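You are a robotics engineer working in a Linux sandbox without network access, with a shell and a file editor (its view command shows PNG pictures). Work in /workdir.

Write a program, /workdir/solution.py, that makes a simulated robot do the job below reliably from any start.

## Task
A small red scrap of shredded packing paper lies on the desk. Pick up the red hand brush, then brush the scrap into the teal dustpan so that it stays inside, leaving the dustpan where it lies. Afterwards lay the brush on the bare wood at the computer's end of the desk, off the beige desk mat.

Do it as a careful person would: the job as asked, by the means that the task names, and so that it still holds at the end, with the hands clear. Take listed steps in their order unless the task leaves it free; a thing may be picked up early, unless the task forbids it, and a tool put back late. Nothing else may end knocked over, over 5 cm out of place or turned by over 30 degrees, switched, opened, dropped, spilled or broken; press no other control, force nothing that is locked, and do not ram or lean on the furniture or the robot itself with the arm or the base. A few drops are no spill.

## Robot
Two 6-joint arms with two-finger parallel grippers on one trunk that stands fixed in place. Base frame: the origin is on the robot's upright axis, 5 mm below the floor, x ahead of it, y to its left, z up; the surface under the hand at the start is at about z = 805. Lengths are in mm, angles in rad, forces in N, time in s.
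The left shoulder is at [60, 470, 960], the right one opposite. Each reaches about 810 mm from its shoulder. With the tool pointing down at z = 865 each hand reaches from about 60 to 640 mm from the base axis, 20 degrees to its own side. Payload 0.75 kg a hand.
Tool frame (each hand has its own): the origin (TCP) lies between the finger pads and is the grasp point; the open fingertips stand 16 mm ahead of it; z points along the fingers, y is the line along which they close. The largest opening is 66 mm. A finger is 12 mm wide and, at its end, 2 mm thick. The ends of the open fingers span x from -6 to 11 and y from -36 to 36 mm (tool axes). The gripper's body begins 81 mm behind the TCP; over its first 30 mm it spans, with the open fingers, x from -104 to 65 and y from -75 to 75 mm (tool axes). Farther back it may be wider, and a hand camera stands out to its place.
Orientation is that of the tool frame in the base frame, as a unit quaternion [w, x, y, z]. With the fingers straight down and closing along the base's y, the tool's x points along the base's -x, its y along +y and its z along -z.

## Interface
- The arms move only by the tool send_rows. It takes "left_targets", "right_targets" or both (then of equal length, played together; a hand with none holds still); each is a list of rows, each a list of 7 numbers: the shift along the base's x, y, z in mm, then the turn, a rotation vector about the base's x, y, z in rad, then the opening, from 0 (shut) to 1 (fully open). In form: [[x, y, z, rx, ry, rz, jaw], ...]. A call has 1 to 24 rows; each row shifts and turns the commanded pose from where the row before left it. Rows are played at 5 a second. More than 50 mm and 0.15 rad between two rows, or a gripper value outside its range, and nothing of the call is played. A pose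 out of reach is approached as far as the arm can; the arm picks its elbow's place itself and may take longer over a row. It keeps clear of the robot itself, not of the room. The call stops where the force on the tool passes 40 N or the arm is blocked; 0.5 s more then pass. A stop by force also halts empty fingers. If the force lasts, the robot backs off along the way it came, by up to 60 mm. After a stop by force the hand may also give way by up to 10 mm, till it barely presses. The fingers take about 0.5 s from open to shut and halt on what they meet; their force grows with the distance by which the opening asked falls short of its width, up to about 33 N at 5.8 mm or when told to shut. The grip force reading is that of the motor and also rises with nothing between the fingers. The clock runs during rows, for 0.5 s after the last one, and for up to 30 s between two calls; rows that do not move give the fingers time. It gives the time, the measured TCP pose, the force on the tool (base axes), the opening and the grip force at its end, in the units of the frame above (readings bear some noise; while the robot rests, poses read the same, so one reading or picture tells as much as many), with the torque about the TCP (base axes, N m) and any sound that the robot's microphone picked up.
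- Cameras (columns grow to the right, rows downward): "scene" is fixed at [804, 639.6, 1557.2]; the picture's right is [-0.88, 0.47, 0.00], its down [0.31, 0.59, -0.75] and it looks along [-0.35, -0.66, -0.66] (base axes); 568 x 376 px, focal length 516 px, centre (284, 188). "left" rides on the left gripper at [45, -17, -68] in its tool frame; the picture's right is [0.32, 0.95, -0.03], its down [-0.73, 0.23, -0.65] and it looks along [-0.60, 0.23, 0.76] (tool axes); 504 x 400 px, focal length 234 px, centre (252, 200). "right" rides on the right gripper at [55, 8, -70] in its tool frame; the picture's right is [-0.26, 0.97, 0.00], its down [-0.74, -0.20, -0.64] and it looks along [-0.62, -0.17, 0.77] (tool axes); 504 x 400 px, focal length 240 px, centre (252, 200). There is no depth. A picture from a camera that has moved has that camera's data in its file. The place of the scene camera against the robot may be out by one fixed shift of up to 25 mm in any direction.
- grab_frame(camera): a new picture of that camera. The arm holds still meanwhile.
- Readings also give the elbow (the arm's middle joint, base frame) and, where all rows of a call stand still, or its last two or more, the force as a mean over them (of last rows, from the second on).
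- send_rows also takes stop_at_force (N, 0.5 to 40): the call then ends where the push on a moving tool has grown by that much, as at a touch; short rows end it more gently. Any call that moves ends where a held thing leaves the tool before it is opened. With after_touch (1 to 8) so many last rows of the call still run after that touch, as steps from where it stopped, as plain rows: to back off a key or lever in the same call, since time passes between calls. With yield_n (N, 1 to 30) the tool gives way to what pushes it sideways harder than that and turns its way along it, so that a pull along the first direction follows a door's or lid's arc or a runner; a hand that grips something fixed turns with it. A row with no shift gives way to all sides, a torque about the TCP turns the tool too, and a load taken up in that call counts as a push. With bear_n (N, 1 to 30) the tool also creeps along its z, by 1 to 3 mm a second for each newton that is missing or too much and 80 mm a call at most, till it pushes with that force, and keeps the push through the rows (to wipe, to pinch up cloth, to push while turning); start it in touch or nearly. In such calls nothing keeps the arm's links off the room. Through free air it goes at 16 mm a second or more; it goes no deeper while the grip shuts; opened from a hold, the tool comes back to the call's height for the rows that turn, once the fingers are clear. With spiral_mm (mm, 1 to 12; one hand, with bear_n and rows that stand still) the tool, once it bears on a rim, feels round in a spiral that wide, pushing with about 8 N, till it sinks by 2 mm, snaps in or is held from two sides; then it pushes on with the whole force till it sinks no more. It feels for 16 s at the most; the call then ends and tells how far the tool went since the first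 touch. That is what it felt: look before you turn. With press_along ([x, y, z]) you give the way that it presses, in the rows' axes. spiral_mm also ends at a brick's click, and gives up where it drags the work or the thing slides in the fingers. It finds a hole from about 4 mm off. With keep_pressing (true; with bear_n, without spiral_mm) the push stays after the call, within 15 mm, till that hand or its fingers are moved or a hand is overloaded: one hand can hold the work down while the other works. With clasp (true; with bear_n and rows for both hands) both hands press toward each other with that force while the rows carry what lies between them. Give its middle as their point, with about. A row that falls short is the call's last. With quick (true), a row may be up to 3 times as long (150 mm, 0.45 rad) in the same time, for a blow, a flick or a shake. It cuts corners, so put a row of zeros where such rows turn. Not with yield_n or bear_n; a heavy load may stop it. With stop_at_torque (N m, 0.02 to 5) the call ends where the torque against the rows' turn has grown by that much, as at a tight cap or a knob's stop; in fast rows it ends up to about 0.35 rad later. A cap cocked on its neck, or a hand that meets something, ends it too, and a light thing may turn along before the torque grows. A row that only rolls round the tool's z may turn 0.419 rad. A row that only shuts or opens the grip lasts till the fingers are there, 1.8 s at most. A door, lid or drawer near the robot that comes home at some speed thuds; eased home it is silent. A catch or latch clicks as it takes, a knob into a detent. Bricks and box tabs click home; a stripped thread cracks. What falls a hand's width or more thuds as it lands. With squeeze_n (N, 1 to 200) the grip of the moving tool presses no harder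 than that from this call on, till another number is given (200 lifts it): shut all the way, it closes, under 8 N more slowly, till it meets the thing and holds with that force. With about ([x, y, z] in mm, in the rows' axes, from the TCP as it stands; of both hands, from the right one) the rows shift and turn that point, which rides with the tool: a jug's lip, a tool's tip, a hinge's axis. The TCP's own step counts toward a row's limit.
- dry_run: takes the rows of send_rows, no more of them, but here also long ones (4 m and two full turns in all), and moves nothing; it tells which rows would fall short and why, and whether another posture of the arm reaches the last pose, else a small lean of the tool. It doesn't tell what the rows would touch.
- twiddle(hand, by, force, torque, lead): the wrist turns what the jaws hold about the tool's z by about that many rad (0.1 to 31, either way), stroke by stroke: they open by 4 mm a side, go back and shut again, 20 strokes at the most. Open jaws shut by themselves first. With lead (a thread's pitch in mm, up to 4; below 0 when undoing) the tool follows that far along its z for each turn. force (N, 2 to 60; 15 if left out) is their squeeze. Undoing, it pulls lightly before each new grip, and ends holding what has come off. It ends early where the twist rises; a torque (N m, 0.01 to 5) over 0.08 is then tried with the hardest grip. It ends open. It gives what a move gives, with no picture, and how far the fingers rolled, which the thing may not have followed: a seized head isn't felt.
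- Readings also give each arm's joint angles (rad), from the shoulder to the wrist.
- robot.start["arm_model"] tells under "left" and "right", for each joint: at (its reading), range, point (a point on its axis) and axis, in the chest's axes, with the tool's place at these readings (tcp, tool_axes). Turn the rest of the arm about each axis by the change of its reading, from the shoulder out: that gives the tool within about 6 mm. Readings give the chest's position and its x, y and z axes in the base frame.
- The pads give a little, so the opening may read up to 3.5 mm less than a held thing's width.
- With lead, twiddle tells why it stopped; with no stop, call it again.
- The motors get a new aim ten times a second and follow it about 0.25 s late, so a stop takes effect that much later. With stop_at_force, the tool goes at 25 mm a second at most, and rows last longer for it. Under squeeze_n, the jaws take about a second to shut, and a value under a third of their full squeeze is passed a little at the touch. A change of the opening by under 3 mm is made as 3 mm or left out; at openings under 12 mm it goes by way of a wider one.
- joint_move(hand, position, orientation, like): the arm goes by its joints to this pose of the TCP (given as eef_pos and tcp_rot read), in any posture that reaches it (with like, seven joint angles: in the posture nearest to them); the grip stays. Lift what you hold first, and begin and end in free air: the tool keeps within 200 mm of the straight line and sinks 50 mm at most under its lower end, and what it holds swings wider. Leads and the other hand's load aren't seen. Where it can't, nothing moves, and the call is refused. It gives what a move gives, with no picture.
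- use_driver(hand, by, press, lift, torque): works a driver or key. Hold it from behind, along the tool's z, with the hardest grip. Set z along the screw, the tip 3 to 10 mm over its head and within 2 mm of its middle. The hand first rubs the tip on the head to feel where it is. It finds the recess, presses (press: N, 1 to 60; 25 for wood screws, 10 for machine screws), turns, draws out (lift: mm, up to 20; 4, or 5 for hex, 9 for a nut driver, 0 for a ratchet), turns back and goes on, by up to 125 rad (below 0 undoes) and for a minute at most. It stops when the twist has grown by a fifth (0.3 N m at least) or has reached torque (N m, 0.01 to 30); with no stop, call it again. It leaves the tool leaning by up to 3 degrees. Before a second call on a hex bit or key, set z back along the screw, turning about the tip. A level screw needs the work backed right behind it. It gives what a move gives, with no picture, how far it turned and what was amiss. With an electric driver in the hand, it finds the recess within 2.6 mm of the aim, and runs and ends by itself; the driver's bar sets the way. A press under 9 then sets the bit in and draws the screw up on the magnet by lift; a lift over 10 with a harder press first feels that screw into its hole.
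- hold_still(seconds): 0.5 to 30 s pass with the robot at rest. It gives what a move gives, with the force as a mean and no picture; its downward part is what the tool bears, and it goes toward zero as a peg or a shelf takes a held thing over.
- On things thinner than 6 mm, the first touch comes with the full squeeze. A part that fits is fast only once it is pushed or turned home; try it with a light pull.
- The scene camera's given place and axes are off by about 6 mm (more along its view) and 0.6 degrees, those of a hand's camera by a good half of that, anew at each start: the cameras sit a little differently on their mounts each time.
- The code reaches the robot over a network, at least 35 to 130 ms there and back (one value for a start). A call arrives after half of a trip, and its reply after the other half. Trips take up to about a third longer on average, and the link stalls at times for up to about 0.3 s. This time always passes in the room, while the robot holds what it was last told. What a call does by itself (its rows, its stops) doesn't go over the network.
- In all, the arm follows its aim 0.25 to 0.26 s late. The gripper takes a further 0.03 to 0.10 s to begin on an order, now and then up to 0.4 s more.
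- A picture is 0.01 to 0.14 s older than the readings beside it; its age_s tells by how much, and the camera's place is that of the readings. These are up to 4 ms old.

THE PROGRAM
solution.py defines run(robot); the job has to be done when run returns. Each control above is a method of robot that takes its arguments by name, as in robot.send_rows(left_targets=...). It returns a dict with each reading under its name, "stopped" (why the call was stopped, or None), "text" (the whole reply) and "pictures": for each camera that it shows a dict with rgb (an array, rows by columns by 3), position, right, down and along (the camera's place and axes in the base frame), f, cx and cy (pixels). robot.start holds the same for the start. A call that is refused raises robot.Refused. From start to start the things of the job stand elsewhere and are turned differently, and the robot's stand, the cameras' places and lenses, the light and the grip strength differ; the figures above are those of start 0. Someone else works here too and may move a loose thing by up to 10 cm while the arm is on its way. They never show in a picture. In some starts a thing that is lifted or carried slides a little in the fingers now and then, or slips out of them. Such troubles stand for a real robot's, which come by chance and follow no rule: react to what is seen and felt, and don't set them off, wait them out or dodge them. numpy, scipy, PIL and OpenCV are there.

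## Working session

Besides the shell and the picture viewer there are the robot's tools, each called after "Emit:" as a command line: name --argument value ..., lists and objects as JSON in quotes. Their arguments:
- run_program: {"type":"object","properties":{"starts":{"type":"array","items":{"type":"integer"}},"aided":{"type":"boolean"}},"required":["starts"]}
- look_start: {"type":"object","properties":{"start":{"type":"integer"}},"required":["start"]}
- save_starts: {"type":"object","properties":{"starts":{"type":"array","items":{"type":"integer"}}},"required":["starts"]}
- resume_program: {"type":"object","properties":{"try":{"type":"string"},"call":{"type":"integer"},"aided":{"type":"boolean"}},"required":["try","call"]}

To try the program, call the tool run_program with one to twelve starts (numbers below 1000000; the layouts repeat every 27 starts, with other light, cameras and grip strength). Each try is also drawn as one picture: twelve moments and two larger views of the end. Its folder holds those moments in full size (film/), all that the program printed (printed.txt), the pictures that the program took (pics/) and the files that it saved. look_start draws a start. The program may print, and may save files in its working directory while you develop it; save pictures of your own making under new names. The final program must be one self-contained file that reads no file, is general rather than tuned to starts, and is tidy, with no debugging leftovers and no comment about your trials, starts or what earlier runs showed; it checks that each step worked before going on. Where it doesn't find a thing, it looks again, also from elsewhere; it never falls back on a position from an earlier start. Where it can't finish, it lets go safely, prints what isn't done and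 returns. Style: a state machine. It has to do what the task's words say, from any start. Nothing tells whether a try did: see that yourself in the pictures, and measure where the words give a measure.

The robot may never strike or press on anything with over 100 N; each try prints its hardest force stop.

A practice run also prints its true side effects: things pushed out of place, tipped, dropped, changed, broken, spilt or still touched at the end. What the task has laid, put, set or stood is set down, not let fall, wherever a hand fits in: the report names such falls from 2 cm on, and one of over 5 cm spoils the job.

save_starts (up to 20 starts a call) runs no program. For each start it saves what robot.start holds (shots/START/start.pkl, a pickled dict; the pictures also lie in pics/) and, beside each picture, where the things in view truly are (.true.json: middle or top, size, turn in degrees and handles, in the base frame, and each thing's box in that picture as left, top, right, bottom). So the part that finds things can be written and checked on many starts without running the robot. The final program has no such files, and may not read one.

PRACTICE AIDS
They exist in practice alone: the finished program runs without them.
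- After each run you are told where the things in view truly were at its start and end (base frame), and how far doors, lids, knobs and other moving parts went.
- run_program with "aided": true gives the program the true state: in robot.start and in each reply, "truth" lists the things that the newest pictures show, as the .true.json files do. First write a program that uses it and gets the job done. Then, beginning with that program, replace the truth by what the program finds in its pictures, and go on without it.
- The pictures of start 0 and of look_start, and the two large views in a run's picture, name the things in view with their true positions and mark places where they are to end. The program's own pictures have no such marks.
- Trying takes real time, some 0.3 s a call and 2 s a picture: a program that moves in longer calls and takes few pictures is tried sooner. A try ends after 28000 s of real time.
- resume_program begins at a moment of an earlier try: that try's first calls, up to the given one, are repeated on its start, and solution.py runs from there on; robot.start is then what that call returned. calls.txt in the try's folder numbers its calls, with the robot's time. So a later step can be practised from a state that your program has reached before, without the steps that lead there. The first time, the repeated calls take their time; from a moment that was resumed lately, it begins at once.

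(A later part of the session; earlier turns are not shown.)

```bash
cd /workdir && cat src/40_plan.py
```

```text
# ---------------------------------------------------------------- plans

# A stance of the held brush is (x, y, heading, pitch, lean), with x and y those of its tip.
# A style of stroke is (bearing from the heading, pitch and lean, each at its start and at its end;
# how far the scrap is to lie ahead of the tip; run-up; follow-through; risk). The scrap is
# pushed by the side of the bristles, pushed by their front, or drawn along under them.
STYLES = np.array(
    [(side * first, side * last, low, high, -side * lean, -side * (33 - lean / 2), ahead - 0.35 * max(88 - first, 0),
      22 if high == low else 17, 0.9 * high - 16, risk + pitch_risk + max(88 - first, 0) * high / 80 + (lean - 22) / 12)
     for side in (1, -1)
     for first, last, risk in ((66, 66, 0.8), (77, 77, 0), (88, 88, 0), (100, 100, 0), (112, 112, 0.5), (112, 88, 0.3),
                               (124, 100, 1.0))
     for low, high, ahead, pitch_risk in ((2.5, 2.5, -20, 0.2), (4, 4, -27, 0), (6.5, 6.5, -20, 0.1), (10, 10, -16, 0.4),
                                          (14, 14, -13, 1.0), (17, 17, -11, 2.5), (2.5, 9, -20, 0.5), (2.5, 14, -18, 1.0))
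     for lean in ((22, 32) if side < 0 and low < 5 else (22,))
     if first > 80 or high == low and (first > 70 or high < 5)]
    + [(angle, angle, pitch, pitch, 0, 0, 0, 16, -6, risk + pitch_risk)
       for angle, risk in ((-22, 1.6), (-15, 0.8), (-8, 0.6), (0, 0.5), (8, 0.6), (15, 0.8), (22, 1.6))
       for pitch, pitch_risk in ((12, 0), (18, 0.5))]
    + [(angle, angle, pitch, pitch, 0, 0, -12, 30, 0, pitch / 24 + abs(angle - 180) / 25)
       for angle in (155, 167, 180, 193, 205) for pitch in (22, 30)])

BRISTLES = np.array([(x, y, 0) for x in (0, -8, -16, -24, -33, -43, -54, -66, -79, -93, -107, -121, -135, -150)
                     for y in (-13, 13)] + [(0, -4, 0), (0, 4, 0)], float)
STOCK = np.array([(x, side * y, z) for x, y, z in ((2, 13, 45), (2, 13, 60), (-20, 16, 45), (-45, 17, 45), (-75, 17, 45))
                  for side in (-1, 1)], float)
SPINE = np.array([(x, 0, z) for x in range(0, -280, -15) for z in (15, 50)], float)
GRIPPER = np.array([(x, side * y, z) for x, y, z in ((65, 55, -81), (-104, 75, -111)) for side in (-1, 1)], float)
FINGERS = np.array([(x, side * y, z) for x, y, z in ((2, 34, 16), (0, 50, -30), (72, 32, -57)) for side in (-1, 1)], float)
BULK = np.array([(0, 0, -20, 45), (0, 0, -110, 85), (-115, 0, -115, 60), (0, 0, -200, 60)], float)   # balls round a hand
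TILTS = np.arange(-10, 71, 10.0)

# The places, in the dustpan's frame, from one to another of which the scrap is swept.
STATIONS = np.array([(depth, side * across) for depth in (-75, -48, -32, -22, -15, 38, 60, 84, 98, 115, 180, 255, 300, 380)
                     for across in (8, 24, 45, 66, 84, 100, 146, 160, 178) for side in (-1, 1)], float)


def hazard(room):
    """What little room costs, counted in strokes."""
    return 4 * np.exp(-np.maximum(room, -8) / 4) + np.maximum(-8 - room, 0)


def between(start, end, step):
    """Points from one to another, at most a step apart in each coordinate."""
    return np.linspace(start, end, int(np.max(np.abs(np.subtract(end, start)) / step)) + 2)


def course_of(start, end, count):
    """The stances of strokes. The pitch changes late, when the scrap is over the lip."""
    shares = np.linspace(np.zeros_like(start), 1, count)
    return start + (end - start) * shares ** [1, 1, 1, 1.5, 1]


def best_stance(places, angles, cost):
    place, angle = np.unravel_index(cost.argmin(), cost.shape)
    return np.r_[places[place, 0], angles[angle]]


def aimed(rotation, mount, spot, height, column=0.0, row=-0.35):
    """Tool poses at a height over a spot that put it at a place in the picture, given in focal lengths."""
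    sight = np.stack(np.broadcast_arrays(column, row, 1.0), -1) @ mount[:3, :3].T
    lens, ray = rotation @ mount[:3, 3], (rotation @ sight[..., None])[..., 0]
    return frame(rotation, spot + ray * ((height + lens[..., 2]) / np.minimum(ray[..., 2], -0.1))[..., None] - lens)


def pushed_lie(lie, heading, sideways, distance):
    """The scrap's bearing after a push. It turns to lie along the bristles, unless their side clamps it end on."""
    push = heading + 90 * sideways
    off = wrap(2 * (lie - push)) / 2
    turned = 2 * np.degrees(np.arctan(np.clip(np.tan(np.radians(off / 2)) * np.exp(distance / 17), -1, 1)))
    return push + np.where(sideways & (np.abs(off) < 35), off, turned)


@dataclass
class Stroke:
    """One stroke, or many in arrays."""

    scrap: np.ndarray
    target: np.ndarray
    start: np.ndarray
    end: np.ndarray
    slant: float    # of its way from the heading
    lie: float      # the bearing in which it leaves the scrap
    risk: float
    lead_in = ()    # the stances that bring the scrap along the lip to the start

    def __getitem__(self, index):
        return Stroke(*(field[index] for field in vars(self).values()))


class Planner:
    """Finds strokes that lead the scrap into the dustpan, and ways for the brush between them."""

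    FREE_MAT = 105      # farther onto the mat stands the mouse
    DEPTH = 115         # to which the scrap is swept into the dustpan

    def __init__(self, world):
        self.world = world
        self.failures = []
        self.at_least = np.zeros(len(STATIONS))     # the cost from each station on, by earlier searches

    def placed(self, place, angles, points):
        """Points of the brush at stances, with their heights over the desk."""
        tip = np.concatenate([place, self.world.floor(place)[..., None]], -1)
        return tip[..., None, :] + points @ np.swapaxes(attitude(*np.moveaxis(angles, -1, 0)), -1, -2)

    def hand_risks(self, place, angles):
        """The risk to the hand at stances, for each tilt that it can take about the hinge."""
        world = self.world
        tcp = self.placed(place, angles, world["grip"][None])
        axes = attitude(angles[..., :1], -TILTS, angles[..., 2:]) @ DOWN
        corners = tcp[..., None, :] + GRIPPER @ np.swapaxes(axes, -1, -2)
        low = corners[..., :2, :]
        under = (low[..., 2] - 17, world.plate_room(low) - 35, pan_room(world.in_pan(low), low[..., 2]) - 20,
                 np.maximum(world.mat.room(low) + self.FREE_MAT, low[..., 2] - 50))
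        rooms = (*world.arms["left"].rooms(tcp + [0, 0, world.desk], axes[..., 2]), np.min(under, (0, -1)),
                 np.max([world.mat.room(tcp) + self.FREE_MAT - 30, 210 - world.front.room(tcp), tcp[..., 2] - 80], 0),
                 world.plate_room(tcp) - 40, world.back.room(corners).min(-1) - world.OVERHANG)
        return sum(map(hazard, rooms)) + ((TILTS - 20) / 80) ** 2

    def hand(self, stance):
        """The pose of the left tool that gives the brush a stance."""
        risks = self.hand_risks(stance[:2], stance[2:])
        tilt = np.average(TILTS, weights=np.exp((risks.min() - risks) / 0.05))
        rotation = attitude(*stance[2:]) @ attitude(0, -stance[3] - tilt) @ DOWN
        return raised(frame(rotation, self.placed(stance[:2], stance[2:], self.world["grip"][None])[0]), self.world.desk)

    def risk(self, place, angles, slant=0.0):
        """The risk of stances: to strike something, to leave the desk or to be out of reach.

        Bristles that move at a slant to the brush trail, and so ride a little way up the
        dustpan's walls. If they also move backward, they only do so where the walls are low.
        """
        world = self.world
        body = self.placed(place, angles, np.vstack([BRISTLES, STOCK]))
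        depth, across = np.moveaxis(world.in_pan(place), -1, 0)
        # The bristles bend only sideways, so end on they would catch the lip and shove the dustpan.
        lip = np.maximum(np.maximum(np.abs(depth) - 12, np.abs(across) - 130),
                         np.abs(wrap(angles[..., 0] - world["pan"][2])) - 44)
        bristle, local = np.arange(body.shape[-2]) < len(BRISTLES), world.in_pan(body)
        slant = np.abs(slant)[..., None]
        ride = (bristle & (80 < slant) & (slant < 130)) * np.clip(33 - 0.25 * local[..., 0], 9, 15)
        ride *= (slant < 95) | (local[..., 0] < 80)
        give = 12 * np.sin(np.radians(angles[..., :1])) ** 2 * bristle
        rooms = (pan_room(local, body[..., 2] + 3 + ride).min(-1) - 4, (world.box_room(body) + give).min(-1), lip,
                 world.front.room(place) - 14, world.end.room(place) - 14, world.plate_room(body).min(-1) - 6,
                 np.maximum(world.mat.room(body) + self.FREE_MAT, 2 * (body[..., 2] - 40)).min(-1))
        return sum(map(hazard, rooms)) + self.hand_risks(place, angles).min(-1)

    def heel_room(self, places, angles):
        """How high the rear bristles stay over the dustpan's ramp."""
        bristles = self.placed(places, angles, BRISTLES[10:28:2] * [1, 0, 0])
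        return (bristles[..., 2] - pan_floor(self.world.in_pan(bristles))).min(-1)

    def scrap_costs(self, start, ends):
        """What straight ways for the scrap cost, the brush aside."""
        world = self.world
        points, distance = np.linspace(start, ends, 60)[2:], length(ends - start)
        local = world.in_pan(points)
        rooms = (pan_room(local, 0) - 14, world.front.room(points) - 22, world.end.room(points) - 22,
                 world.mat.room(points) - 15, world.box_room(points) - 4, world.box_room(points, yielding=True) - 18)
        slant = wrap(bearing((ends - start).T) - world["pan"][2])
        entry = crosses_lip(local[0], local[-1]) * ((slant / 60) ** 2 + 3 * world.faces_away * (local[-1, :, 0] > 70))
        cost = 1 + distance / 400 + sum(map(hazard, rooms)).max(0) + entry
        through_wall = (np.diff(pan_floor(local) > 0, axis=0) & (local[1:, :, 0] > 12)).any(0)
        return np.where((distance > 10) & (distance < 300) & ~through_wall, cost, np.inf)

    def candidates(self, scrap, targets):
        """Strokes of all styles to the targets, with their risk of losing the scrap, and the numbers of their targets."""
        course = bearing((targets - scrap.place).T)
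        headings = wrap(course[:, None] - STYLES[:, 0])
        number, style = np.nonzero((headings > -115) & (headings < 30))
        first, last, low, high, lean, last_lean, ahead, run_up, through, risk = STYLES[style].T
        heading, way, target = headings[number, style], direction(course[number]), targets[number]
        distance = length(target - scrap.place)
        lie = pushed_lie(bearing(scrap.half), heading, lean != 0, distance)
        lead = np.where(pan_floor(self.world.in_pan(target)) > 0, -3, 12 * np.abs((direction(lie) * way).sum(1)))
        start, end = (np.c_[scrap.place + way * progress[:, None] - ahead[:, None] * direction(turned), turned, *tilts]
                      for progress, turned, *tilts in ((-run_up - scrap.extent(way), heading, low, lean),
                                                       (distance + through - lead, heading + first - last, high, last_lean)))
        cramped = np.maximum(4 - self.world.box_room(self.placed(start[:, :2], start[:, 2:], STOCK)).min(1), 0) * (heading < -50)
        start[:, :2] += cramped[:, None] * direction(heading - 90)
        drift = np.tan(np.radians(np.maximum(np.abs(first) - 15, 0) * (np.abs(first) < 45))) * distance
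        end_on = (lean == 0) & (scrap.extent(direction(heading + 90)) < 8)
        risk = risk * (0.6 + distance / 250) + (drift / 8) ** 2 + (cramped / 6) ** 2 + 1.5 * end_on
        risk += self.distrust(scrap, start, first)
        return Stroke(np.broadcast_to(scrap.place, target.shape), target, start, end, first, lie, risk), number

    def distrust(self, scrap, start, slant):
        """The added risk of strokes that are like one which has left the scrap hereabouts."""
        return sum(1.5 * np.exp(-length((start - failure.start)[..., 2:] / [20, 10, 20]) - np.abs(failure.slant - slant) / 40)
                   for place, failure in self.failures if length(place - scrap.place) < 30)

    def lies_badly(self, lie, heading):
        """Whether a scrap that lies so would jam at the lip: before a brush that goes heel first, it has to lead with one end."""
        inward = wrap(heading - self.world["pan"][2])
        angle = np.sign(inward) * (lie - self.world["pan"][2] - 90) % 180
        return (np.abs(inward) > 90) & ((angle < 14) | (angle > 128))

    def ramp_risk(self, scrap, strokes):
        """What the dustpan's ramp adds to the risk of strokes.

        Its lip is a small step, over which the scrap is rolled by a low brush that lies nearly
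        along it. End on, the bristles would catch the lip or the top of the ramp. Behind that top
        the scrap drops out of the reach of a brush that goes heel first, and has to be drawn on.
        """
        axis, before = self.world["pan"][2], self.world.in_pan(scrap.place)
        heading, pitch, lean = strokes.start[:, 2:].T
        lie = pushed_lie(bearing(scrap.half), heading, lean != 0, max(-before[0] - scrap.extent(direction(axis)), 0))
        skew = np.maximum(np.abs(wrap(heading - axis)) - 90, 0)
        at_lip = (0.4 * np.maximum(pitch - 4, 0) + pitch * skew / 70 + np.maximum(skew - 25, 0) ** 2 / 60
                  + 3 * self.lies_badly(lie, heading))
        after = self.world.in_pan(strokes.target)
        inside, drawn = pan_floor(after) > 0, np.abs(strokes.slant) > 140
        end_on = (lean == 0) * inside * np.where(drawn & (skew > 40) & (before[0] > 15), 1.5 * (before[0] < 45), 2.5 + 6 * drawn)
        dropped = (lean != 0) * inside * (skew > 15) * (before[0] < 80) * (after[:, 0] > 70)
        return np.where(crosses_lip(before, after), at_lip + 2 * end_on + dropped, 3 * (strokes.end[:, 3] > pitch) + end_on + 4 * dropped)

    def strokes(self, scrap, targets):
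        """The best strokes to the targets. Gives the target's number, whether the scrap will lie badly, and the stroke."""
        strokes, number = self.candidates(scrap, targets)
        heading, _, lean = strokes.start[:, 2:].T
        depth, across = self.world.in_pan(strokes.target).T
        outcome = 2 * number + (self.lies_badly(strokes.lie, heading) & (depth < 0) & (np.abs(across) < 110))
        places, angles = np.split(course_of(strokes.start, strokes.end, 14), [2], -1)
        strokes.risk += self.ramp_risk(scrap, strokes)
        order = np.lexsort((strokes.risk + self.risk(places[[0, 6, -1]], angles[[0, 6, -1]], strokes.slant).max(0), outcome))
        promising = order[np.arange(len(order)) - np.searchsorted(outcome[order], outcome[order]) < 8]
        strokes, outcome, places, angles = strokes[promising], outcome[promising], places[:, promising], angles[:, promising]
        on_heel = (self.heel_room(places, angles) < -4.5).mean(0)
        strokes.risk += self.risk(places, angles, strokes.slant).max(0) + 4 * on_heel
        for kind in np.unique(outcome):
            yield kind // 2, kind % 2, strokes[np.where(outcome == kind, strokes.risk, np.inf).argmin()]

    def behind_pan(self, places):
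        """Whether places lie along the lip of a dustpan that faces away, or just short of its left corner."""
< truncated lines 238-305 >
...node, badly] = cost
                scrap = Scrap(nodes[node], 12 * direction(chain[-1].lie))
            if self.behind_pan(scrap.place):
                stroke = self.round_corner(scrap)
                total = cost + 1.5 + stroke.risk
                heapq.heappush(queue, (total, next(count), total, length(nodes - stroke.target).argmin(), 0, chain + [stroke]))
            outlook = np.where(settled[:, 0] < np.inf, np.inf, ways[node] + to_go)
            useful = np.flatnonzero(outlook < outlook.min() + 7)
            for k, badly, stroke in self.strokes(scrap, nodes[useful]) if len(useful) else ():
                total = cost + ways[node, useful[k]] + stroke.risk
                heapq.heappush(queue, (total + at_least[useful[k]], next(count), total, useful[k], badly, chain + [stroke]))
        raise Trouble("no stroke leads into the dustpan")

    def straightening(self, start):
        """Upright stances before a stroke in which bent front bristles spring straight: on the heel, or to and fro."""
        upright = np.r_[start[:4], 0]
        drawn_back = upright - np.r_[14 * direction(start[2]), 0, 0, 0]
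        for stances in ([np.r_[start[:3], -1, 0]], [drawn_back, upright] * 3, [upright]):
            if self.risk(stances[0][:2], stances[0][2:]) < self.risk(start[:2], start[2:]) + 1.5 and \
                    self.heel_room(stances[0][:2], stances[0][2:]) > -4:
                return stances
        return []

    def legs(self, stroke, shift):
        """The stances of a stroke whose start is shifted, in legs that are short along the lip and where the bristles climb it."""
        start = stroke.start if stroke.lead_in else stroke.start + shift
        stances = course_of(start, stroke.end, len(between(start, stroke.end, 2)))
        local = self.world.in_pan(stances[:, :2] - stroke.end[:2] + stroke.target)
        halts = [(local[5:, 0] < depth).sum() for depth in (9, 20, 33, 50) if crosses_lip(local[0], local[-1]) and depth < local[-1, 0] - 8]
        return [stance[None] for stance in (*stroke.lead_in, start)] + [leg[::-8][::-1] for leg in np.split(stances[5:], halts) if len(leg)]

    def withdrawal(self, stroke):
        """The stances after a stroke that free the scrap and then draw the tip back to let the camera see it."""
        end = stroke.end
        back, heelward = (np.r_[direction(way), 0, 0, 0] for way in (bearing(stroke.start - end), end[2] + 180))
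        options = []
        for distance, retreat, steeper, share in itertools.product((22, 32, 45, 60), (0, 50 * bool(end[4])), (0, 6, 14), (-1.25, 0, 1)):
            free = np.r_[end[:3], end[3] + steeper, share * end[4]] + distance * back
            stances = np.vstack([np.linspace(end, free, 3)[1], np.linspace(free, free + retreat * heelward, 4)])
            risks = self.risk(stances[:, :2], stances[:, 2:]) + 3 * self.hooks(stances[:, :2], stances[:, 2:])
            options.append((risks.mean() + risks[-1] + 0.4 * share + steeper / 50 + 12 / distance + max(80 - distance - retreat, 0) / 15,
                            stances[[1, -1]]))
        return min(options, key=lambda option: option[0])[1]

    def hooks(self, place, angles):
        """Whether the bristles may hook behind the top of the ramp. Sideways they slide over it, if low or leaning toward the lip."""
        heading, pitch, lean = np.moveaxis(angles, -1, 0)
        depth, across = np.moveaxis(self.world.in_pan(place), -1, 0)
        inward = wrap(heading - self.world["pan"][2])
        slides = np.where(np.abs(inward) < 100, (pitch <= 6) | (-lean * np.sin(np.radians(inward)) > 19), depth < 36)
        return (depth > 0) & (depth < 65) & (np.abs(across) < 122) & ~slides | (self.heel_room(place, angles) < 1)

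    def drag_risk(self, place, angles, scrap):
        """The risk of stances on the way from one stroke to the next."""
        world = self.world
        bristles = self.placed(place, angles, BRISTLES)
        scrap_room = np.maximum(length(bristles[..., :2] - scrap.place) - 16, 3 * (bristles[..., 2] - 12)).min(-1)
        return (3 * self.risk(place, angles) + hazard(scrap_room / 2) + 10 * self.hooks(place, angles) + np.abs(angles[..., 1]) / 200
                + np.maximum(5 - world.mat.room(place), 0) / 20 + np.maximum(80 - world.front.room(place), 0) / 100)

    def trapped(self, start, goal):
        """Whether the brush has to leave a dustpan that faces away, in which its tip would hook behind the ramp."""
        depth, across = self.world.in_pan(np.array([start, goal])).T
        inside = (depth > 36) & (depth < 200) & (np.abs(across) < 122)
        return inside[0] and not inside[1] and self.world.faces_away

    def over_wall(self, scrap):
        """Stances that draw the brush backward over the dustpan's side wall, so steeply that a light pull lifts its tip."""
        def stances(depth, heading):
            brink = self.world.from_pan([depth, -85])
            return np.array([[*brink - way * direction(heading), heading, pitch, 0] for way, pitch in ((0, 50), (98, 50), (104, 14))])

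        def cost(choice):
            way = np.linspace(*stances(*choice)[:2], 8)
            return (self.hand_risks(way[0, :2], way[0, 2:]).min() + hazard(length(way[:, :2] - scrap.place).min() - 30)
                    + choice[0] / 50 + choice[1] / 30)

        return stances(*min(itertools.product((70, 100, 130), range(-85, -34, 5)), key=cost))

    def steadying(self, scrap, stances):
        """The pose of the right tool in which its fingertips stand on the dustpan's floor while the brush moves, after its risk."""
        world, arm, radii = self.world, self.world.arms["right"], BULK[:, 3]
        spots = world.from_pan(list(itertools.product((85, 115, 145, 165), range(-70, 71, 20))))
        turns, tilts = np.meshgrid((-30, 0, 30), np.arange(0, 31, 6.0))
        rotations = attitude(bearing(spots.mean(0) - arm.shoulder[:2]) + turns.ravel(), -tilts.ravel()) @ DOWN
        tools = np.array([frame(axes, np.r_[spot, 5] - 16 * axes[:, 2]) for spot in spots for axes in rotations])
        parts, bulk = apply(tools, FINGERS), apply(tools, BULK[:, :3])
        brush = self.placed(stances[:, :2], stances[:, 2:], SPINE).reshape(-1, 3)
        left = apply(np.array([raised(self.hand(stance), -world.desk) for stance in stances]), BULK[:, :3])
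        rooms = (np.min(arm.rooms(tools[:, :3, 3] + [0, 0, world.desk], tools[:, :3, 2]), 0) - 10,
                 length(parts[:, :2, :2] - scrap.place).min(1) - 25, pan_room(world.in_pan(parts), parts[..., 2]).min(1) - 12,
                 length(parts[:, :, None] - brush).min((1, 2)) - 35, (world.back.room(bulk) - world.OVERHANG - radii).min(1),
                 (world.end.room(bulk) + 60 - radii).min(1),
                 (length(bulk[:, None, :, None] - left[:, None]) - radii - radii[:, None]).min((1, 2, 3)))
        risks = sum(hazard(room) + hazard(room / 4) / 20 for room in rooms)
        return risks.min(), raised(tools[risks.argmin()], world.desk)

    def transfer(self, start, goal, scrap):
        """Stances that drag the brush from one to another, round the scrap and the dustpan's walls."""
        world = self.world
        corners = np.array([start[:2], goal[:2], world.from_pan([0, 0])]) - goal[:2]
        xs, ys = (goal[k] + 10 * np.arange(corners[:, k].min() // 10 - 8, corners[:, k].max() // 10 + 10) for k in (0, 1))
        headings = np.arange(goal[2] % 10 - 120, 30, 10)
        places = np.stack(np.meshgrid(xs, ys, indexing="ij"), -1)
        outward = 28 * np.sign(np.sin(np.radians(world["pan"][2] - start[2])))
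        layers = [(max(start[3], 4), start[4]), goal[3:], (5, 0), (14, 0), (26, 0), (14, outward), (26, outward)]
        angles = np.array([[(heading, *layer) for layer in layers] for heading in headings])
        cost = np.stack([self.drag_risk(places[:, :, None], fan, scrap) for fan in angles], 2)
        node, last = ((*(np.abs(ticks - value).argmin() for ticks, value in zip((xs, ys, headings), stance)), layer)
                      for layer, stance in enumerate((start, goal)))
        steps = 0.25 * length((np.stack(np.indices((3, 3, 3)), -1) - 1) * [1, 1, 1.5])
        switch = 0.8
        to_go = np.full(cost.shape, np.inf)
        to_go[last] = 0
        for _ in range(300):
            stepped = ndimage.grey_erosion(to_go, structure=-steps[..., None], mode="nearest")
            better = cost + np.minimum(stepped, to_go.min(-1, keepdims=True) + switch)
            if not (better < np.minimum(to_go, to_go[node])).any():
                break
            to_go = np.minimum(to_go, better)
        padded, path = np.pad(to_go, 1, constant_values=np.inf)[..., 1:], [start]
        while node != last:
            if len(path) > 300:
                raise Trouble("there is no way for the brush")
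            x, y, heading, layer = node
            around = padded[x:x + 3, y:y + 3, heading:heading + 3, layer] + steps
            if around.min() < to_go[x, y, heading].min() + switch:
                node = (*np.add(node[:3], np.unravel_index(around.argmin(), around.shape)) - 1, layer)
            else:
                node = (x, y, heading, to_go[x, y, heading].argmin())
            path.append(np.r_[places[node[:2]], angles[node[2:]]])
        return [*ndimage.uniform_filter1d(np.array(path), 3, axis=0, mode="nearest")[1:-1], goal]

    def aside(self, stance, suspects, lens):
        """A stance on open wood in which the brush is well out of the lines from a camera to some places."""
        world = self.world
        ticks = np.arange(-240, 241, 20.0)
        places = stance[:2] + np.stack(np.meshgrid(ticks, ticks), -1).reshape(-1, 1, 2)
        angles = np.array([(heading, 0, 0) for heading in np.arange(-100, 21, 10.0)])
        spine = self.placed(places, angles, SPINE[:22:4])[..., None, :2]
        sight = np.linspace(suspects, (suspects + lens[:2]) / 2, 4).reshape(-1, 2)
        rooms = (length(spine - sight).min((-2, -1)) - 40, world.front.room(places) - 80, world.end.room(places) - 80,
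                 world.box_room(places) - 80, world.mat.room(places) - 30, pan_room(world.in_pan(places), 0) - 30)
        cost = (3 * self.risk(places, angles) + sum(hazard(room / 3) for room in rooms)
                + length(places - stance[:2]) / 300 + np.abs(angles[:, 0] + 80) / 40)
        return best_stance(places, angles, cost)

    def resting_place(self):
        """The stance on the bare wood in which the brush is best clear of everything."""
        world = self.world
        ticks = np.arange(-330, 331, 10.0)
        places = world.from_pan([105, 0]) + np.stack(np.meshgrid(ticks, ticks), -1).reshape(-1, 1, 2)
        angles = np.array([(heading, 0, 0) for heading in np.arange(-105, 21, 3.0)])
        body = self.placed(places, angles, np.linspace([0, 0, 0], [-278, 0, 0], 12))
        local = world.in_pan(body)
        ramp = length(local - np.clip(local, [0, -122], [200, 122]))
        rooms = (np.minimum(pan_room(local, 0), ramp) - 24, world.mat.room(body) - 40, world.front.room(body) - 35,
                 world.end.room(body) - 45, world.back.room(body) - 40, world.box_room(body) - 35)
        cost = sum(hazard(room.min(-1) / 2) for room in rooms) + self.hand_risks(places, angles).min(-1)
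        return best_stance(places, angles, cost)

    def view_costs(self, tools, spot, mount, stance, left_tools, shunned):
        """What it costs to look at a spot from poses of the right tool.

        The left tool will pass through the given poses and leave the brush in that stance.
        The camera keeps away from the shunned places.
        """
        world, arm, radii = self.world, self.world.arms["right"], BULK[:, 3]
        cameras, bulk, now = tools @ mount, apply(tools, BULK[:, :3]), apply(world.tool("right", arm.aim), BULK[:, :3])
        lenses = cameras[:, :3, 3]
        brush = self.placed(stance[:2], stance[2:], SPINE) + [0, 0, world.desk]
        left = apply(np.array(left_tools), BULK[:, :3])

        def gap(points, balls):
            return (length(points[..., None, :] - balls) - radii).min(-1)

        wanted = np.vstack([spot, apply(world.pose("pan"), SHAPES["pan"][0][1]), brush[1:20:2]])
        points = apply(np.linalg.inv(cameras), wanted)
        x, y = np.moveaxis(points[..., :2] / np.maximum(points[..., 2:], 10), -1, 0)
        rays = points @ mount[:3, :3].T
        by_fingers = mount[:3, 3] + rays * (9 - mount[0, 3]) / np.minimum(rays[..., :1], -1)
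        margin = np.min([0.95 - np.abs(x), 0.75 - np.abs(y),
                         np.maximum(by_fingers[..., 2] - 25, 2 * (24 - np.abs(by_fingers[..., 1]))) / 150], 0)
        rise = np.arange(8, 200, 8.0)
        sight = spot + rise[:, None] * ((lenses - spot) / (lenses - spot)[:, 2:])[:, None]
        free = np.min([pan_room(world.in_pan(sight), rise).min(1), gap(sight, left[-1]).min(1),
                       length(sight[:, :12, None] - brush).min((1, 2)) - 20], 0)
        on_the_way = (gap(np.linspace(now, bulk, 5), left[0]) - radii).min(2)
        rooms = (np.min(arm.rooms(tools[:, :3, 3], tools[:, :3, 2]), 0) - 12,
                 (world.end.room(bulk) + 45 - radii).min(1), (world.back.room(bulk) - world.OVERHANG - radii).min(1),
                 (bulk[..., 2] - radii).min(1) - world.desk - 125, bulk[:, -1, 0] - arm.shoulder[0] - 40,
                 on_the_way[1:].min(0) - np.minimum(on_the_way[0] - 10, 20),
                 np.min([gap(bulk, balls) - radii for balls in left], (0, 2)) - 20)
        cost = 5 * sum(map(hazard, rooms)) + hazard(np.maximum(free / 2, -2)) + hazard(np.maximum(60 * margin[:, 0], -4))
        cost += 2 * (length(lenses - spot) ** 2 / (lenses - spot)[:, 2] / 400) ** 2 + 3 * (margin[:, 1:] < 0).mean(1)
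        way = length(bulk - now).max(1)
        return cost + 0.3 * (way > 1) + way / 400 + sum(4 * np.exp(-length(lenses - place) / 60) for place in shunned)

    def viewpoints(self, place, mount, *around):
        """Poses of the right tool from which its camera sees a place, the best first."""
        spot, chance = np.r_[place, self.world.desk], np.random.default_rng(0)
        low, high = np.array([(-120, 110), (-50, 50), (-45, 45), (190, 300), (-0.55, 0.55), (-0.6, 0.2)]).T

        def rated(settings):
            tools = aimed(attitude(*settings.T[:3]) @ DOWN, mount, spot, *settings.T[3:])
            return tools, self.view_costs(tools, spot, mount, *around)

        settings = chance.uniform(low, high, (2500, 6))
        settings = settings[rated(settings)[1].argsort()[:20]]
        for spread in (0.12, 0.06, 0.03):
            variants = np.clip(settings + spread * (high - low) * chance.normal(size=(25, 20, 6)), low, high)
            variants[0] = settings
            settings = variants[rated(variants.reshape(-1, 6))[1].reshape(25, 20).argmin(0), range(20)]
        tools = np.concatenate([[self.world.tool("right", self.world.arms["right"].aim)], rated(settings)[0]])
        return tools[self.view_costs(tools, spot, mount, *around).argsort()]
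```

```bash
cd /workdir && sed -n 234,310p src/40_plan.py
```

```text
            yield kind // 2, kind % 2, strokes[np.where(outcome == kind, strokes.risk, np.inf).argmin()]

    def behind_pan(self, places):
        """Whether places lie along the lip of a dustpan that faces away, or just short of its left corner."""
        depth, across = np.moveaxis(self.world.in_pan(places), -1, 0)
        return self.world.faces_away & (depth > -42) & (depth < 4) & (across > -172) & (across < 70)

    def round_corner(self, scrap):
        """The stroke for a scrap behind the dustpan, where there is no room to set the brush down.

        The side of the bristles pushes the scrap past the corner. The tip runs on along the lip
        while the brush turns about the low end of the wall, and then sweeps to the top of the ramp.
        """
        world = self.world

        def stance(depth, across, angle, pitch, lean):
            return np.r_[world.from_pan([depth, across]), wrap(world["pan"][2] + 90 + angle), pitch, lean]

        def width(angle):
            """A brush that cannot be turned far keeps wide of the lip, to let the scrap turn with it."""
            return np.interp(angle, [24, 30], [0, 1])

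        def turning_point(angle):
            return -25 - 10 * width(angle), max(rear[1] + 32, -42 - 22 * width(angle))

        def strain(choice):
            reach = self.hand_risks(*np.split(stance(*turning_point(choice[0]), choice[0], 3, choice[1]), [2])).min()
            return reach / 2 + max(choice[0] - 20, 0) ** 2 / 60 + (choice[1] - 22) / 8

        def angle_at(across):
            return np.interp(across, [-160, -121, -107, -89, -66, -42], [76 + 12 * width(least), 76, 58, 42, 30, 18])

        rear, front = sorted(world.in_pan(scrap.place + [scrap.half, -scrap.half]), key=lambda end: end[1])
        least, lean = min(itertools.product(range(18, 50), (22, 29)), key=strain)
        (last_depth, last), steepest = turning_point(least), max(angle_at(rear[1] - 15), least)
        wanted = min(rear[0] - 4, front[0] + 4) - 5 - 10 * np.cos(np.radians(min(steepest, 76)))
        limit = 11 - world.box_room(world.from_pan([0, rear[1]]), yielding=True)
        depths = [max(min(wanted, -27), limit), last_depth]
        way = [stance(np.interp(across, rear[1] + [30, 90], depths), across, np.clip(angle_at(across), least, steepest),
                      3, np.interp(across, [-89, -42], [22, lean])) for across in [min(rear[1] - 26, -160), *between(-121, last, 16)]]
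        cramped = max(3 - world.box_room(self.placed(way[0][:2], way[0][2:], STOCK)).min(), 0)
        way.insert(0, way[0] - np.r_[cramped * direction(way[0][2]), 0, 0, 0])
        # A scrap that points inward turns crosswise as it is pushed, and must still clear the corner.
        swing = np.interp(front[0] - rear[0], [6, 12, 25], [0, 13, 0]) * np.clip((-122 - front[1]) / 10, 0, 1)
        short = [depth for depth, across in np.linspace(rear, front, 9) if across < -121]
        risk = (1 + strain((least, lean)) + self.distrust(scrap, way[-1], -88) + hazard(wanted - limit + 6) + max(-33 - wanted, 0) / 10
                + hazard(-1 - swing - max(short, default=-50)) + hazard(world.mat.room(way[0]) - 97) * (cramped > 3))
        end = stance(36, last + 26, max(least, 26), 7, 20)
        stroke = Stroke(scrap.place, world.from_pan([60, last + 11]), way[-1], end, -88, end[2], risk)
        stroke.lead_in = way[:-1]
        return stroke

    def route(self, scrap):
        """The cheapest chain of strokes that ends in the dustpan, with its cost."""
        nodes, (depth, across) = self.world.from_pan(STATIONS), STATIONS.T
        goals = (depth > 80) & (depth <= self.DEPTH) & (np.abs(across) < 80)
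        shallow = np.where(goals, (self.DEPTH - depth) / 40 + (across / 60) ** 2, pan_floor(STATIONS) > 0)
        ways = np.array([self.scrap_costs(start, nodes) + shallow for start in [*nodes, scrap.place]])
        to_go = np.where(goals, 0, np.where(self.behind_pan(nodes), 4.5, np.inf))
        for _ in range(8):
            to_go = np.minimum(to_go, (ways[:-1] + 0.8 + to_go).min(1))
        at_least = np.maximum(to_go, self.at_least)
        settled, queue, count = np.full((len(nodes), 2), np.inf), [(0, 0, 0, -1, 0, [])], itertools.count(1)
        while queue:
            _, _, cost, node, badly, chain = heapq.heappop(queue)
            if chain:
                if goals[node]:
                    self.at_least = np.maximum(self.at_least, cost - settled[:, 0] - 1)
                    return cost, chain
                if settled[node, :badly + 1].min() < np.inf:
                    continue
                settled[node, badly] = cost
                scrap = Scrap(nodes[node], 12 * direction(chain[-1].lie))
            if self.behind_pan(scrap.place):
                stroke = self.round_corner(scrap)
                total = cost + 1.5 + stroke.risk
                heapq.heappush(queue, (total, next(count), total, length(nodes - stroke.target).argmin(), 0, chain + [stroke]))
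```

```bash
cd /workdir && sed -n 1,270p src/50_job.py
```

```text
# ---------------------------------------------------------------- the job

@dataclass
class Grip:
    place: tuple    # of the TCP in the brush's frame
    tilt: float     # of the tool
    widths: tuple   # between which the opening lies when the grip holds


class Job:
    """The state machine. Each state is a method that returns the next one."""

    HEAD = Grip((-105, 0, 55), 10, (30, 40))
    HANDLE = Grip((-252, 0, 70), 25, (16, 26))
    ROUND = [(130, 0), (-70, 0), (-40, -170), (-40, 170), (150, -190), (150, 190), (330, -130), (330, 130)]

    def __init__(self, robot):
        self.robot = robot
        self.arms = {hand: Arm(robot, hand) for hand in ("left", "right")}
        self.left = self.arms["left"]
        self.world = World(self.arms)
        self.planner = Planner(self.world)
        self.views = [View(hand, robot.start["pictures"][hand], self.arms) for hand in self.arms]
        self.mounts = {view.hand: view.mount for view in self.views}
        self.scrap = self.stroke = self.legs = self.planned_for = None
        self.recent = []    # the views since the brush last moved
        self.lifted = self.swept = self.laid = False
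        self.strokes_left, self.troubles_left = 25, 8
        for view in self.views:
            self.world.learn(view)

    # -- moving

    def tool(self, hand):
        return self.world.tool(hand, self.arms[hand].aim)

    def joint_path(self, hand, poses, speed=35):
        """The joint angles, row by row, that lead a tool through poses, or None where they are out of reach."""
        arm, offset = self.arms[hand], self.world[hand]
        pose, joints, path = self.tool(hand), arm.aim + offset, []
        for goal in poses:
            for part in between(np.zeros(6), difference(goal, pose), [speed] * 3 + [max(speed / 400, 0.12)] * 3)[1:]:
                joints, miss = arm.inverse(arm.within_reach(advance(pose, part)), joints)
                if miss > 3:
                    return None
                path.append(joints - offset)
            pose = goal
        return path

    def move(self, hand, poses, speed=35):
        path = self.joint_path(hand, poses, speed)
        if not path:
            raise Trouble(f"a pose is out of the {hand} arm's reach")
        self.arms[hand].follow(path, quick=speed > 48)

    def settle(self, hand, pose, speed=20):
        """Bring a tool closely to a pose."""
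        for _ in range(4):
            self.move(hand, [pose], speed)
            if length(difference(pose, self.world.tool(hand, self.arms[hand].joints))[:3]) < 3:
                break

    def lift_to(self, height):
        """Raise the left tool to at least a height over the desk."""
        tool = self.tool("left")
        self.move("left", [raised(tool, max(self.world.desk + height - tool[2, 3], 0))], 20)

    def holds(self, grip):
        return grip.widths[0] < self.left.width < grip.widths[1]

    def grasp(self, grip):
        """Close the left hand on the standing brush, looking again on the way down."""
        def pose():
            return self.world.pose("brush") @ frame(attitude(0, -grip.tilt) @ DOWN, grip.place)

        for _ in range(4):
            expected = pose()
            self.move("left", [raised(expected, 70)])
            if "brush" not in self.look("left"):
                raise Trouble("the brush is not where it was")
            if length(difference(pose(), expected)[:3]) < 12:
                break
        self.laid = False
        self.settle("left", pose())
        self.left.set_jaw(0)
        if not self.holds(grip):
            raise Trouble("the fingers missed the brush")

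    def release(self):
        if self.world.held:
            self.world.reset("brush", [*self.stance()[:3], 0])
            self.world.held = False
        for width in self.left.width + np.array([6, 12, 20, 60]):
            self.left.set_jaw(min(width / 66, 1))
        self.world.loosen("brush", [8, 8, 3, 1])
        self.lift_to(135)

    def stance(self):
        pose = self.world.held_brush(self.left.aim) if self.world.held else self.world.pose("brush")
        heading, lean, pitch = Rotation.from_matrix(pose[:3, :3]).as_euler("ZXY", degrees=True)
        return np.r_[pose[:2, 3], heading, pitch, lean]

    def drag(self, stances, speed=35):
        step = np.array([60, 60, 12, 12, 12]) * max(speed / 48, 1)
        legs = [between(start, end, step)[1:] for start, end in zip([self.stance(), *stances], stances)]
        self.recent = []
        self.move("left", [self.planner.hand(stance) for stance in np.vstack(legs)], speed)
        if not self.holds(self.HANDLE):
            raise Trouble("the brush has slipped")

    def travel(self, goal, *further):
        """Drag the brush to a stance, and on through further ones, while the right hand keeps out of its way."""
        if self.planner.trapped(self.stance(), goal):
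            self.leave_pan()
        path = [*self.planner.transfer(self.stance(), goal, self.scrap), *further]
        self.watch(self.scrap.place, path)
        self.drag(path)

    def steadied_drag(self, touch, legs, speed):
        """Drag the brush while the right fingertips stand on the dustpan's floor and keep it where it lies."""
        try:
            self.move("right", [raised(touch, 170), raised(touch, 30)])
            self.settle("right", raised(touch, 12))
            self.move("right", [raised(touch, -12)], 8)
            for leg in legs:
                self.drag(leg, speed)
        finally:
            self.world.loosen("pan", [4, 4, 1])
            self.move("right", [raised(touch, 200)])

    def leave_pan(self):
        """Draw the brush out over the side wall."""
        stances = self.planner.over_wall(self.scrap)
        self.travel(stances[0])
        self.steadied_drag(self.planner.steadying(self.scrap, stances)[1], [stances[1:]], 20)
        self.confirm("pan")

    def swing_on_heel(self):
        """Press the handle down, which lifts the tip, and swing the tip off whatever lies under it."""
        now = self.stance()
        heel = now[:2] - 150 * direction(now[2])
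        swung = min((np.r_[heel + 150 * direction(now[2] + turn), now[2] + turn, 0, 0] for turn in (22, -22)),
                    key=lambda stance: self.planner.risk(stance[:2], stance[2:]))
        self.drag([np.r_[now[:3], -2.5, 0], np.r_[swung[:3], -2.5, 0], np.r_[swung[:3], 5, 0]], 15)

    def stand_brush(self, stance):
        """Ease the brush down onto all its bristles, rub them straight and let go."""
        level = np.r_[stance[:3], 1.2, 0]
        self.drag([np.r_[stance[:3], -1, 0], *[level - np.r_[12 * direction(stance[2]), 0, 0, 0], level] * 2], 8)
        self.settle("left", self.planner.hand(level), 6)
        self.release()

    # -- looking

    def look(self, hand):
        """Take a picture and learn from it. Gives the things that it shows."""
        view = View(hand, self.robot.grab_frame(camera=hand)["pictures"][hand], self.arms)
        self.world.learn(view)
        self.recent.append(view)
        self.views.append(view)
        del self.views[6:-10]
        return view.things

    def look_at(self, hand, place, heading, height=235):
        """Look at a place of the desk, as steeply as the arm's reach allows."""
        rotations = attitude(heading, np.arange(10, -40, -2)) @ DOWN
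        poses = aimed(rotations, self.mounts[hand], np.r_[place[:2], self.world.desk], height)
        reach = self.arms[hand].rooms(poses[:, :3, 3], poses[:, :3, 2])[0]
        self.move(hand, [poses[np.minimum(reach, 25).argmax()]])
        return self.look(hand)

    def locate(self, hand, thing):
        """Look over that hand's side of the desk until a thing has been found."""
        side = 1 if hand == "left" else -1
        for ahead, aside, heading in ((460, 130, 0), (420, 220, 10), (520, 170, 20), (400, 120, 30)):
            if thing not in self.world.known:
                self.look_at(hand, [ahead, side * aside], -side * heading, 270)
        if thing not in self.world.known:
            raise Trouble(f"the {thing} is not in sight")

    def watch(self, place, stances=(), shunned=()):
        """Bring the right camera to where it sees a place and is out of the way of the brush's next stances."""
        tools = [self.tool("left"), *map(self.planner.hand, stances)]
        stance = stances[-1] if len(stances) else self.stance()
        for pose in self.planner.viewpoints(place, self.mounts["right"], stance, tools, shunned):
            if np.allclose(pose, self.tool("right")):
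                return
            if self.joint_path("right", [pose]):
                self.move("right", [pose])
                return
        raise Trouble("the right arm reaches no viewpoint")

    def glance(self, place):
        """Look at a place from where no picture has been taken since the brush last moved."""
        self.watch(place, shunned=[self.world.camera(view)[:3, 3] for view in self.recent])
        self.look("right")

    def confirm(self, thing):
        """Make sure that a picture has shown a thing since the brush last moved."""
        spot = {"brush": [-60, 0, 0], "pan": [120, 0, 0]}[thing]
        for tries_left in reversed(range(5)):
            if any(thing in view.things for view in self.recent):
                return
            if tries_left:
                self.glance(apply(self.world.pose(thing), spot)[:2])
        raise Trouble(f"the {thing} is not where it should be")

    def signs(self, speck):
        """How many things speak for a speck being the scrap: its looks, its place and a second line of sight."""
        expected = self.scrap and length(between(*self.suspects()[:2], 10) - speck.place).min() < 45
        twice = any(length(other.place - speck.place) < 12 and length(other.lens - speck.lens) > 40
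                    for view in self.recent for other in view.specks)
        return sum(map(bool, (speck.plain, expected, twice)))

    def sighting(self):
        """The best sure sight of the scrap since the brush last moved, or None."""
        def merit(speck):
            return (2 * self.signs(speck) + 4 * speck.plain + 3 * speck.contrast - abs(length(speck.half) - 12) / 2
                    - length(speck.lens[:2] - speck.place) / 150)

        return max((speck for view in self.recent for speck in view.specks if self.signs(speck) > 1), key=merit, default=None)

    def spot_scrap(self, places):
        """Look at places until the scrap has surely been seen, and again at doubtful specks. Gives it, or None."""
        for place in places:
            if self.sighting():
                break
            self.glance(place)
            doubtful = [speck for speck in self.recent[-1].specks if self.signs(speck)]
            if doubtful and not self.sighting():
                self.glance(max(doubtful, key=lambda speck: speck.contrast).place)
        return self.sighting()

    def search_scrap(self):
        """Look at all that looked like the scrap, and then all round the dustpan."""
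        hints = [speck.place for view in self.recent for speck in view.specks if speck.plain][:2]
        scrap = self.spot_scrap(hints + [place for place in self.world.from_pan(self.ROUND) if self.world.wood_room(place) > -30])
        if not scrap:
            raise Trouble("the scrap is not in sight")
        return scrap

    def suspects(self):
        """Where the last stroke may have left the scrap."""
        origin = self.stroke.scrap if self.stroke else self.scrap.place
        return np.array([self.scrap.place, origin, (origin + self.scrap.place) / 2, self.scrap.place])

    def expect_scrap(self, stance):
        """Take it that the stroke has brought the scrap along as far as a stance."""
        self.scrap = Scrap(self.stroke.target + (stance - self.stroke.end)[:2], self.scrap.half)

    def left_behind(self):
        """Whether the scrap is seen well away from where the stroke should have brought it."""
        scrap = self.spot_scrap([self.stroke.scrap] if self.world.floor(self.stroke.target) else [])
        if scrap and length(scrap.place - self.scrap.place) > 35:
            self.scrap = scrap
        return self.scrap is scrap

    def note(self, scrap):
        """Take in where the scrap lies. While there are strokes left, it has to lie well inside the dustpan."""
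        depth, across = self.world.in_pan(scrap.place)
        least, widest = (56, 118) if not self.strokes_left else (68, 100) if self.swept else (76, 96)
        self.scrap, self.swept = scrap, least < depth < 205 and abs(across) < widest

    # -- states

    def survey(self):
        """Find the brush, the dustpan, the borders of the bare wood and the scrap."""
        world = self.world
        self.locate("left", "brush")
```

```bash
cd /workdir && sed -n 270,520p src/50_job.py
```

```text
        self.locate("left", "brush")
        self.look_at("left", apply(world.pose("brush"), [-140, 0, 0]), -20)
        self.locate("right", "pan")
        middle = world.from_pan([105, 0])
        self.look_at("right", middle + [-130, 60], 45)
        self.look_at("right", middle + [90, 60], 20)
        self.look_at("left", apply(world.pose("brush"), [-60, 0, 0]), -85)
        others = [([-180, 30], 60), ([-100, 0], 20), ([130, 40], 35)]
        while not world.map_desk(self.views):
            if not others:
                raise Trouble("the borders of the bare wood are not in sight")
            offset, heading = others.pop()
            self.look_at("right", middle + offset, heading, 270)
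        self.recent = list(self.views)
        for view in self.recent:
            view.specks = world.specks(view)
        self.note(self.search_scrap())
        return self.pick_up

    def pick_up(self):
        """Lift the brush by its head and stand it clear of the dustpan, ready for the working grip."""
        self.grasp(self.HEAD)
        brush, tool = self.world.pose("brush"), self.tool("left")
        shift = -brush[:3, 0] * np.clip(self.world.mat.room(brush[:2, 3]) - 55, 0, 40)
        goal = advance(tool, np.r_[shift, 0, 0, 0])
        self.move("left", [raised(tool, 30), raised(goal, 30)], 15)
        self.lifted = self.holds(self.HEAD)
        if not self.lifted:
            raise Trouble("the brush has slipped")
        self.settle("left", goal, 8)
        self.world["brush"][:2] += shift[:2]
        self.release()
        return self.take_handle

    def take_handle(self):
        """Take the brush by the end of its handle and tip it onto its front bristles."""
        self.grasp(self.HANDLE)
        tcp = (np.linalg.inv(self.world.pose("brush")) @ self.world.tool("left", self.left.joints))[:3, 3]
        self.world.reset("grip", [tcp[0], 0, tcp[2]])
        self.world.held = True
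        self.drag([np.r_[self.stance()[:3], 10, 0]], 15)
        return self.find_scrap

    def find_scrap(self):
        """See where the scrap lies now."""
        if not self.spot_scrap(self.suspects()):
            self.look("left")
        self.confirm("pan")
        self.confirm("brush")
        return self.decide if self.sighting() else self.peek

    def peek(self):
        """Raise the handle and look under the brush."""
        steep = np.r_[self.stance()[:3], 28, 0]
        if self.planner.risk(steep[:2], steep[2:]) > 3:
            return self.uncover
        self.watch(self.scrap.place, [steep])
        self.drag([steep], 20)
        scrap = self.spot_scrap([steep[:2] - 25 * direction(steep[2])] * 2 + [self.world.from_pan([170, 0])])
        return self.decide if scrap else self.uncover

    def uncover(self):
        """Take the brush aside. Look along the last stroke, under the brush, and all round the dustpan."""
        aside = self.planner.aside(self.stance(), self.suspects(), self.tool("right")[:3, 3])
        self.travel(np.r_[aside[:3], 8, 0])
        self.swing_on_heel()
        self.spot_scrap([*self.suspects(), aside[:2], aside[:2]])
        self.search_scrap()
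        self.confirm("pan")
        return self.decide

    def decide(self):
        """Judge the last stroke and the grip."""
        self.note(self.sighting())
        if self.stroke and length(self.scrap.place - self.stroke.target) > 25:
            self.planner.failures.append((self.scrap.place, self.stroke))
        self.stroke = None
        self.world.map_desk(self.views)
        self.strokes_left = max(self.strokes_left - 1, 0)
        if self.swept or not self.strokes_left:
            return self.lay_down
        if (np.abs(self.world["grip"] - self.HANDLE.place) > [16, 8, 10]).any():
            return self.regrip
        return self.approach

    def approach(self):
        """Plan the next stroke and bring the brush to its start."""
        self.stroke = stroke = self.planner.route(self.scrap)[1][0]
        if stroke.risk > 40:
            print("The scrap lies where the brush cannot safely get at it.")
            self.strokes_left = 0
            return self.lay_down
        self.planned_for = self.world.lip()
        first = [*stroke.lead_in, stroke.start][0]
        self.travel(first, *self.planner.straightening(first))
        return self.aim

    def aim(self):
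        """Look once more, and go on only if all still lies as planned."""
        scrap = self.spot_scrap([self.scrap.place])
        if scrap and not scrap.plain and length(scrap.place - self.scrap.place) > 7:
            self.glance(scrap.place)
            scrap = self.sighting()
        scrap = scrap if scrap and scrap.plain else self.scrap
        self.confirm("brush")
        shift = np.r_[scrap.place - self.scrap.place, 0, 0, 0]
        self.scrap = scrap
        if length(shift) > 10 or length(self.world.lip() - self.planned_for).max() > 8:
            self.stroke = None
            return self.find_scrap
        self.legs = self.planner.legs(self.stroke, shift)
        return self.push_in if pan_floor(self.world.in_pan(self.stroke.target)) else self.sweep

    def push_in(self):
        """Push the scrap up the ramp while the right hand steadies the dustpan, and on to its target if that hand has room."""
        lead = len(self.stroke.lead_in)
        for count in (len(self.legs), max(len(self.legs) - 1, 2)):
            stances = np.vstack(self.legs[:count])
            risk, touch = self.planner.steadying(self.scrap, stances)
            if risk < (4 if self.world.faces_away else 2):
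                self.steadied_drag(touch, [*self.legs[:lead], stances[lead:]], 30)
                self.expect_scrap(stances[-1])
                self.legs = self.legs[count:]
                if not self.legs:
                    return self.withdraw
                return self.find_scrap if self.left_behind() else self.sweep
        return self.ease_in

    def ease_in(self):
        """Where the right hand cannot steady the dustpan, push the scrap up the ramp only as long as that stays put."""
        *climb, rest = self.legs
        lip, lead = self.world.lip(), len(self.stroke.lead_in) + 1
        self.watch(self.stroke.target, np.vstack(climb))
        for leg in climb[:lead]:
            self.drag(leg)
        for leg in climb[lead:]:
            self.drag(leg, 30)
            self.expect_scrap(leg[-1])
            self.world.loosen("pan", [4, 4, 1])
            self.look("right")
            if length(self.world.lip() - lip).max() > 7:
                self.stroke.end = leg[-1]
                return self.withdraw
        self.legs = [rest]
        return self.find_scrap if climb[lead:] and self.left_behind() else self.sweep

    def sweep(self):
        """Push the scrap to its target."""
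        self.watch(self.stroke.target, np.vstack([*self.legs, self.planner.withdrawal(self.stroke)]))
        self.expect_scrap(self.stroke.end)
        for leg in self.legs:
            self.drag(leg, 20 if self.world.floor(self.stroke.target) else 30)
        self.look("right")
        return self.withdraw

    def withdraw(self):
        """Take the brush back off the scrap, unless that is seen to have stayed behind."""
        if not self.left_behind():
            stances = self.planner.withdrawal(self.stroke)
            self.watch(self.scrap.place, stances)
            self.drag(stances, 20)
        return self.find_scrap

    def regrip(self):
        """Stand the brush, which has slid in the fingers, on open wood."""
        aside = self.planner.aside(self.stance(), self.scrap.place[None], self.tool("right")[:3, 3])
        self.travel(np.r_[aside[:3], 3, 0])
        self.stand_brush(aside)
        return self.take_handle

    def lay_down(self):
        """Stand the brush on the bare wood, once a picture has shown the place to be still clear."""
        rest, lip = self.planner.resting_place(), self.world.lip()
        self.travel(np.r_[rest[:3], 3, 0])
        self.confirm("brush")
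        self.confirm("pan")
        if length(self.world.lip() - lip).max() > 12:
            raise Trouble("the dustpan has moved")
        self.stand_brush(rest)
        return self.inspect

    def inspect(self):
        """With the hands clear, see that the brush is on the wood and the scrap in the dustpan."""
        seen = self.look("left")
        self.lift_to(205)
        if "brush" not in seen | self.look("left"):
            raise Trouble("the brush does not stand where it was laid")
        self.laid = self.world.wood_room(apply(self.world.pose("brush"), SPINE)).min() > 12
        self.note(self.spot_scrap([self.scrap.place] * 3) or self.search_scrap())
        if not (self.laid and (self.swept or not self.strokes_left)):
            raise Trouble("the job does not hold yet")
        return None

    def recover(self):
        """After trouble, go on from what the fingers feel and the cameras show."""
        if self.world.held and self.holds(self.HANDLE):
            self.world.loosen("grip", [6, 1, 4])
            self.lift_to(120)
            return self.find_scrap
        self.let_go()
        if not self.scrap:
            return self.survey
        if "brush" not in self.look("left"):
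            self.world.known.discard("brush")
            self.watch(self.world.pose("brush")[:2, 3])
            self.look("right")
            self.move("right", [self.arms["right"].home])
            self.locate("left", "brush")
        self.watch(self.scrap.place, [self.stance()])
        return self.take_handle if self.lifted else self.pick_up

    def let_go(self):
        """Lower whatever is still in the fingers to the desk, open them and lift the hand clear."""
        if self.left.jaw < 1:
            if self.left.width > 8 and self.world.held:
                self.move("left", [self.planner.hand(np.r_[self.stance()[:3], 0, 0])], 10)
            elif self.left.width > 8:
                self.move("left", [raised(self.tool("left"), self.world.desk + 60 - self.tool("left")[2, 3])], 10)
            self.release()
        self.lift_to(190)

    def after_trouble(self):
        """The state that follows a failed one: recover while there is patience, then wind up."""
        self.troubles_left -= 1
        if self.troubles_left > 0:
            return self.recover
        if self.troubles_left == 0 and self.world.held and self.holds(self.HANDLE):
            return self.lay_down
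        return self.let_go if self.troubles_left > -3 else None


def run(robot):
    job = Job(robot)
    state = job.survey
    while state:
        try:
            state = state()
        except (Trouble, robot.Refused) as trouble:
            print(f"Trouble in {state.__name__}: {trouble}")
            state = job.after_trouble()
    if not job.swept:
        print("Not done: the scrap is not in the dustpan.")
    if not job.laid:
        print("Not done: the brush has not been seen to lie on the bare wood.")
```

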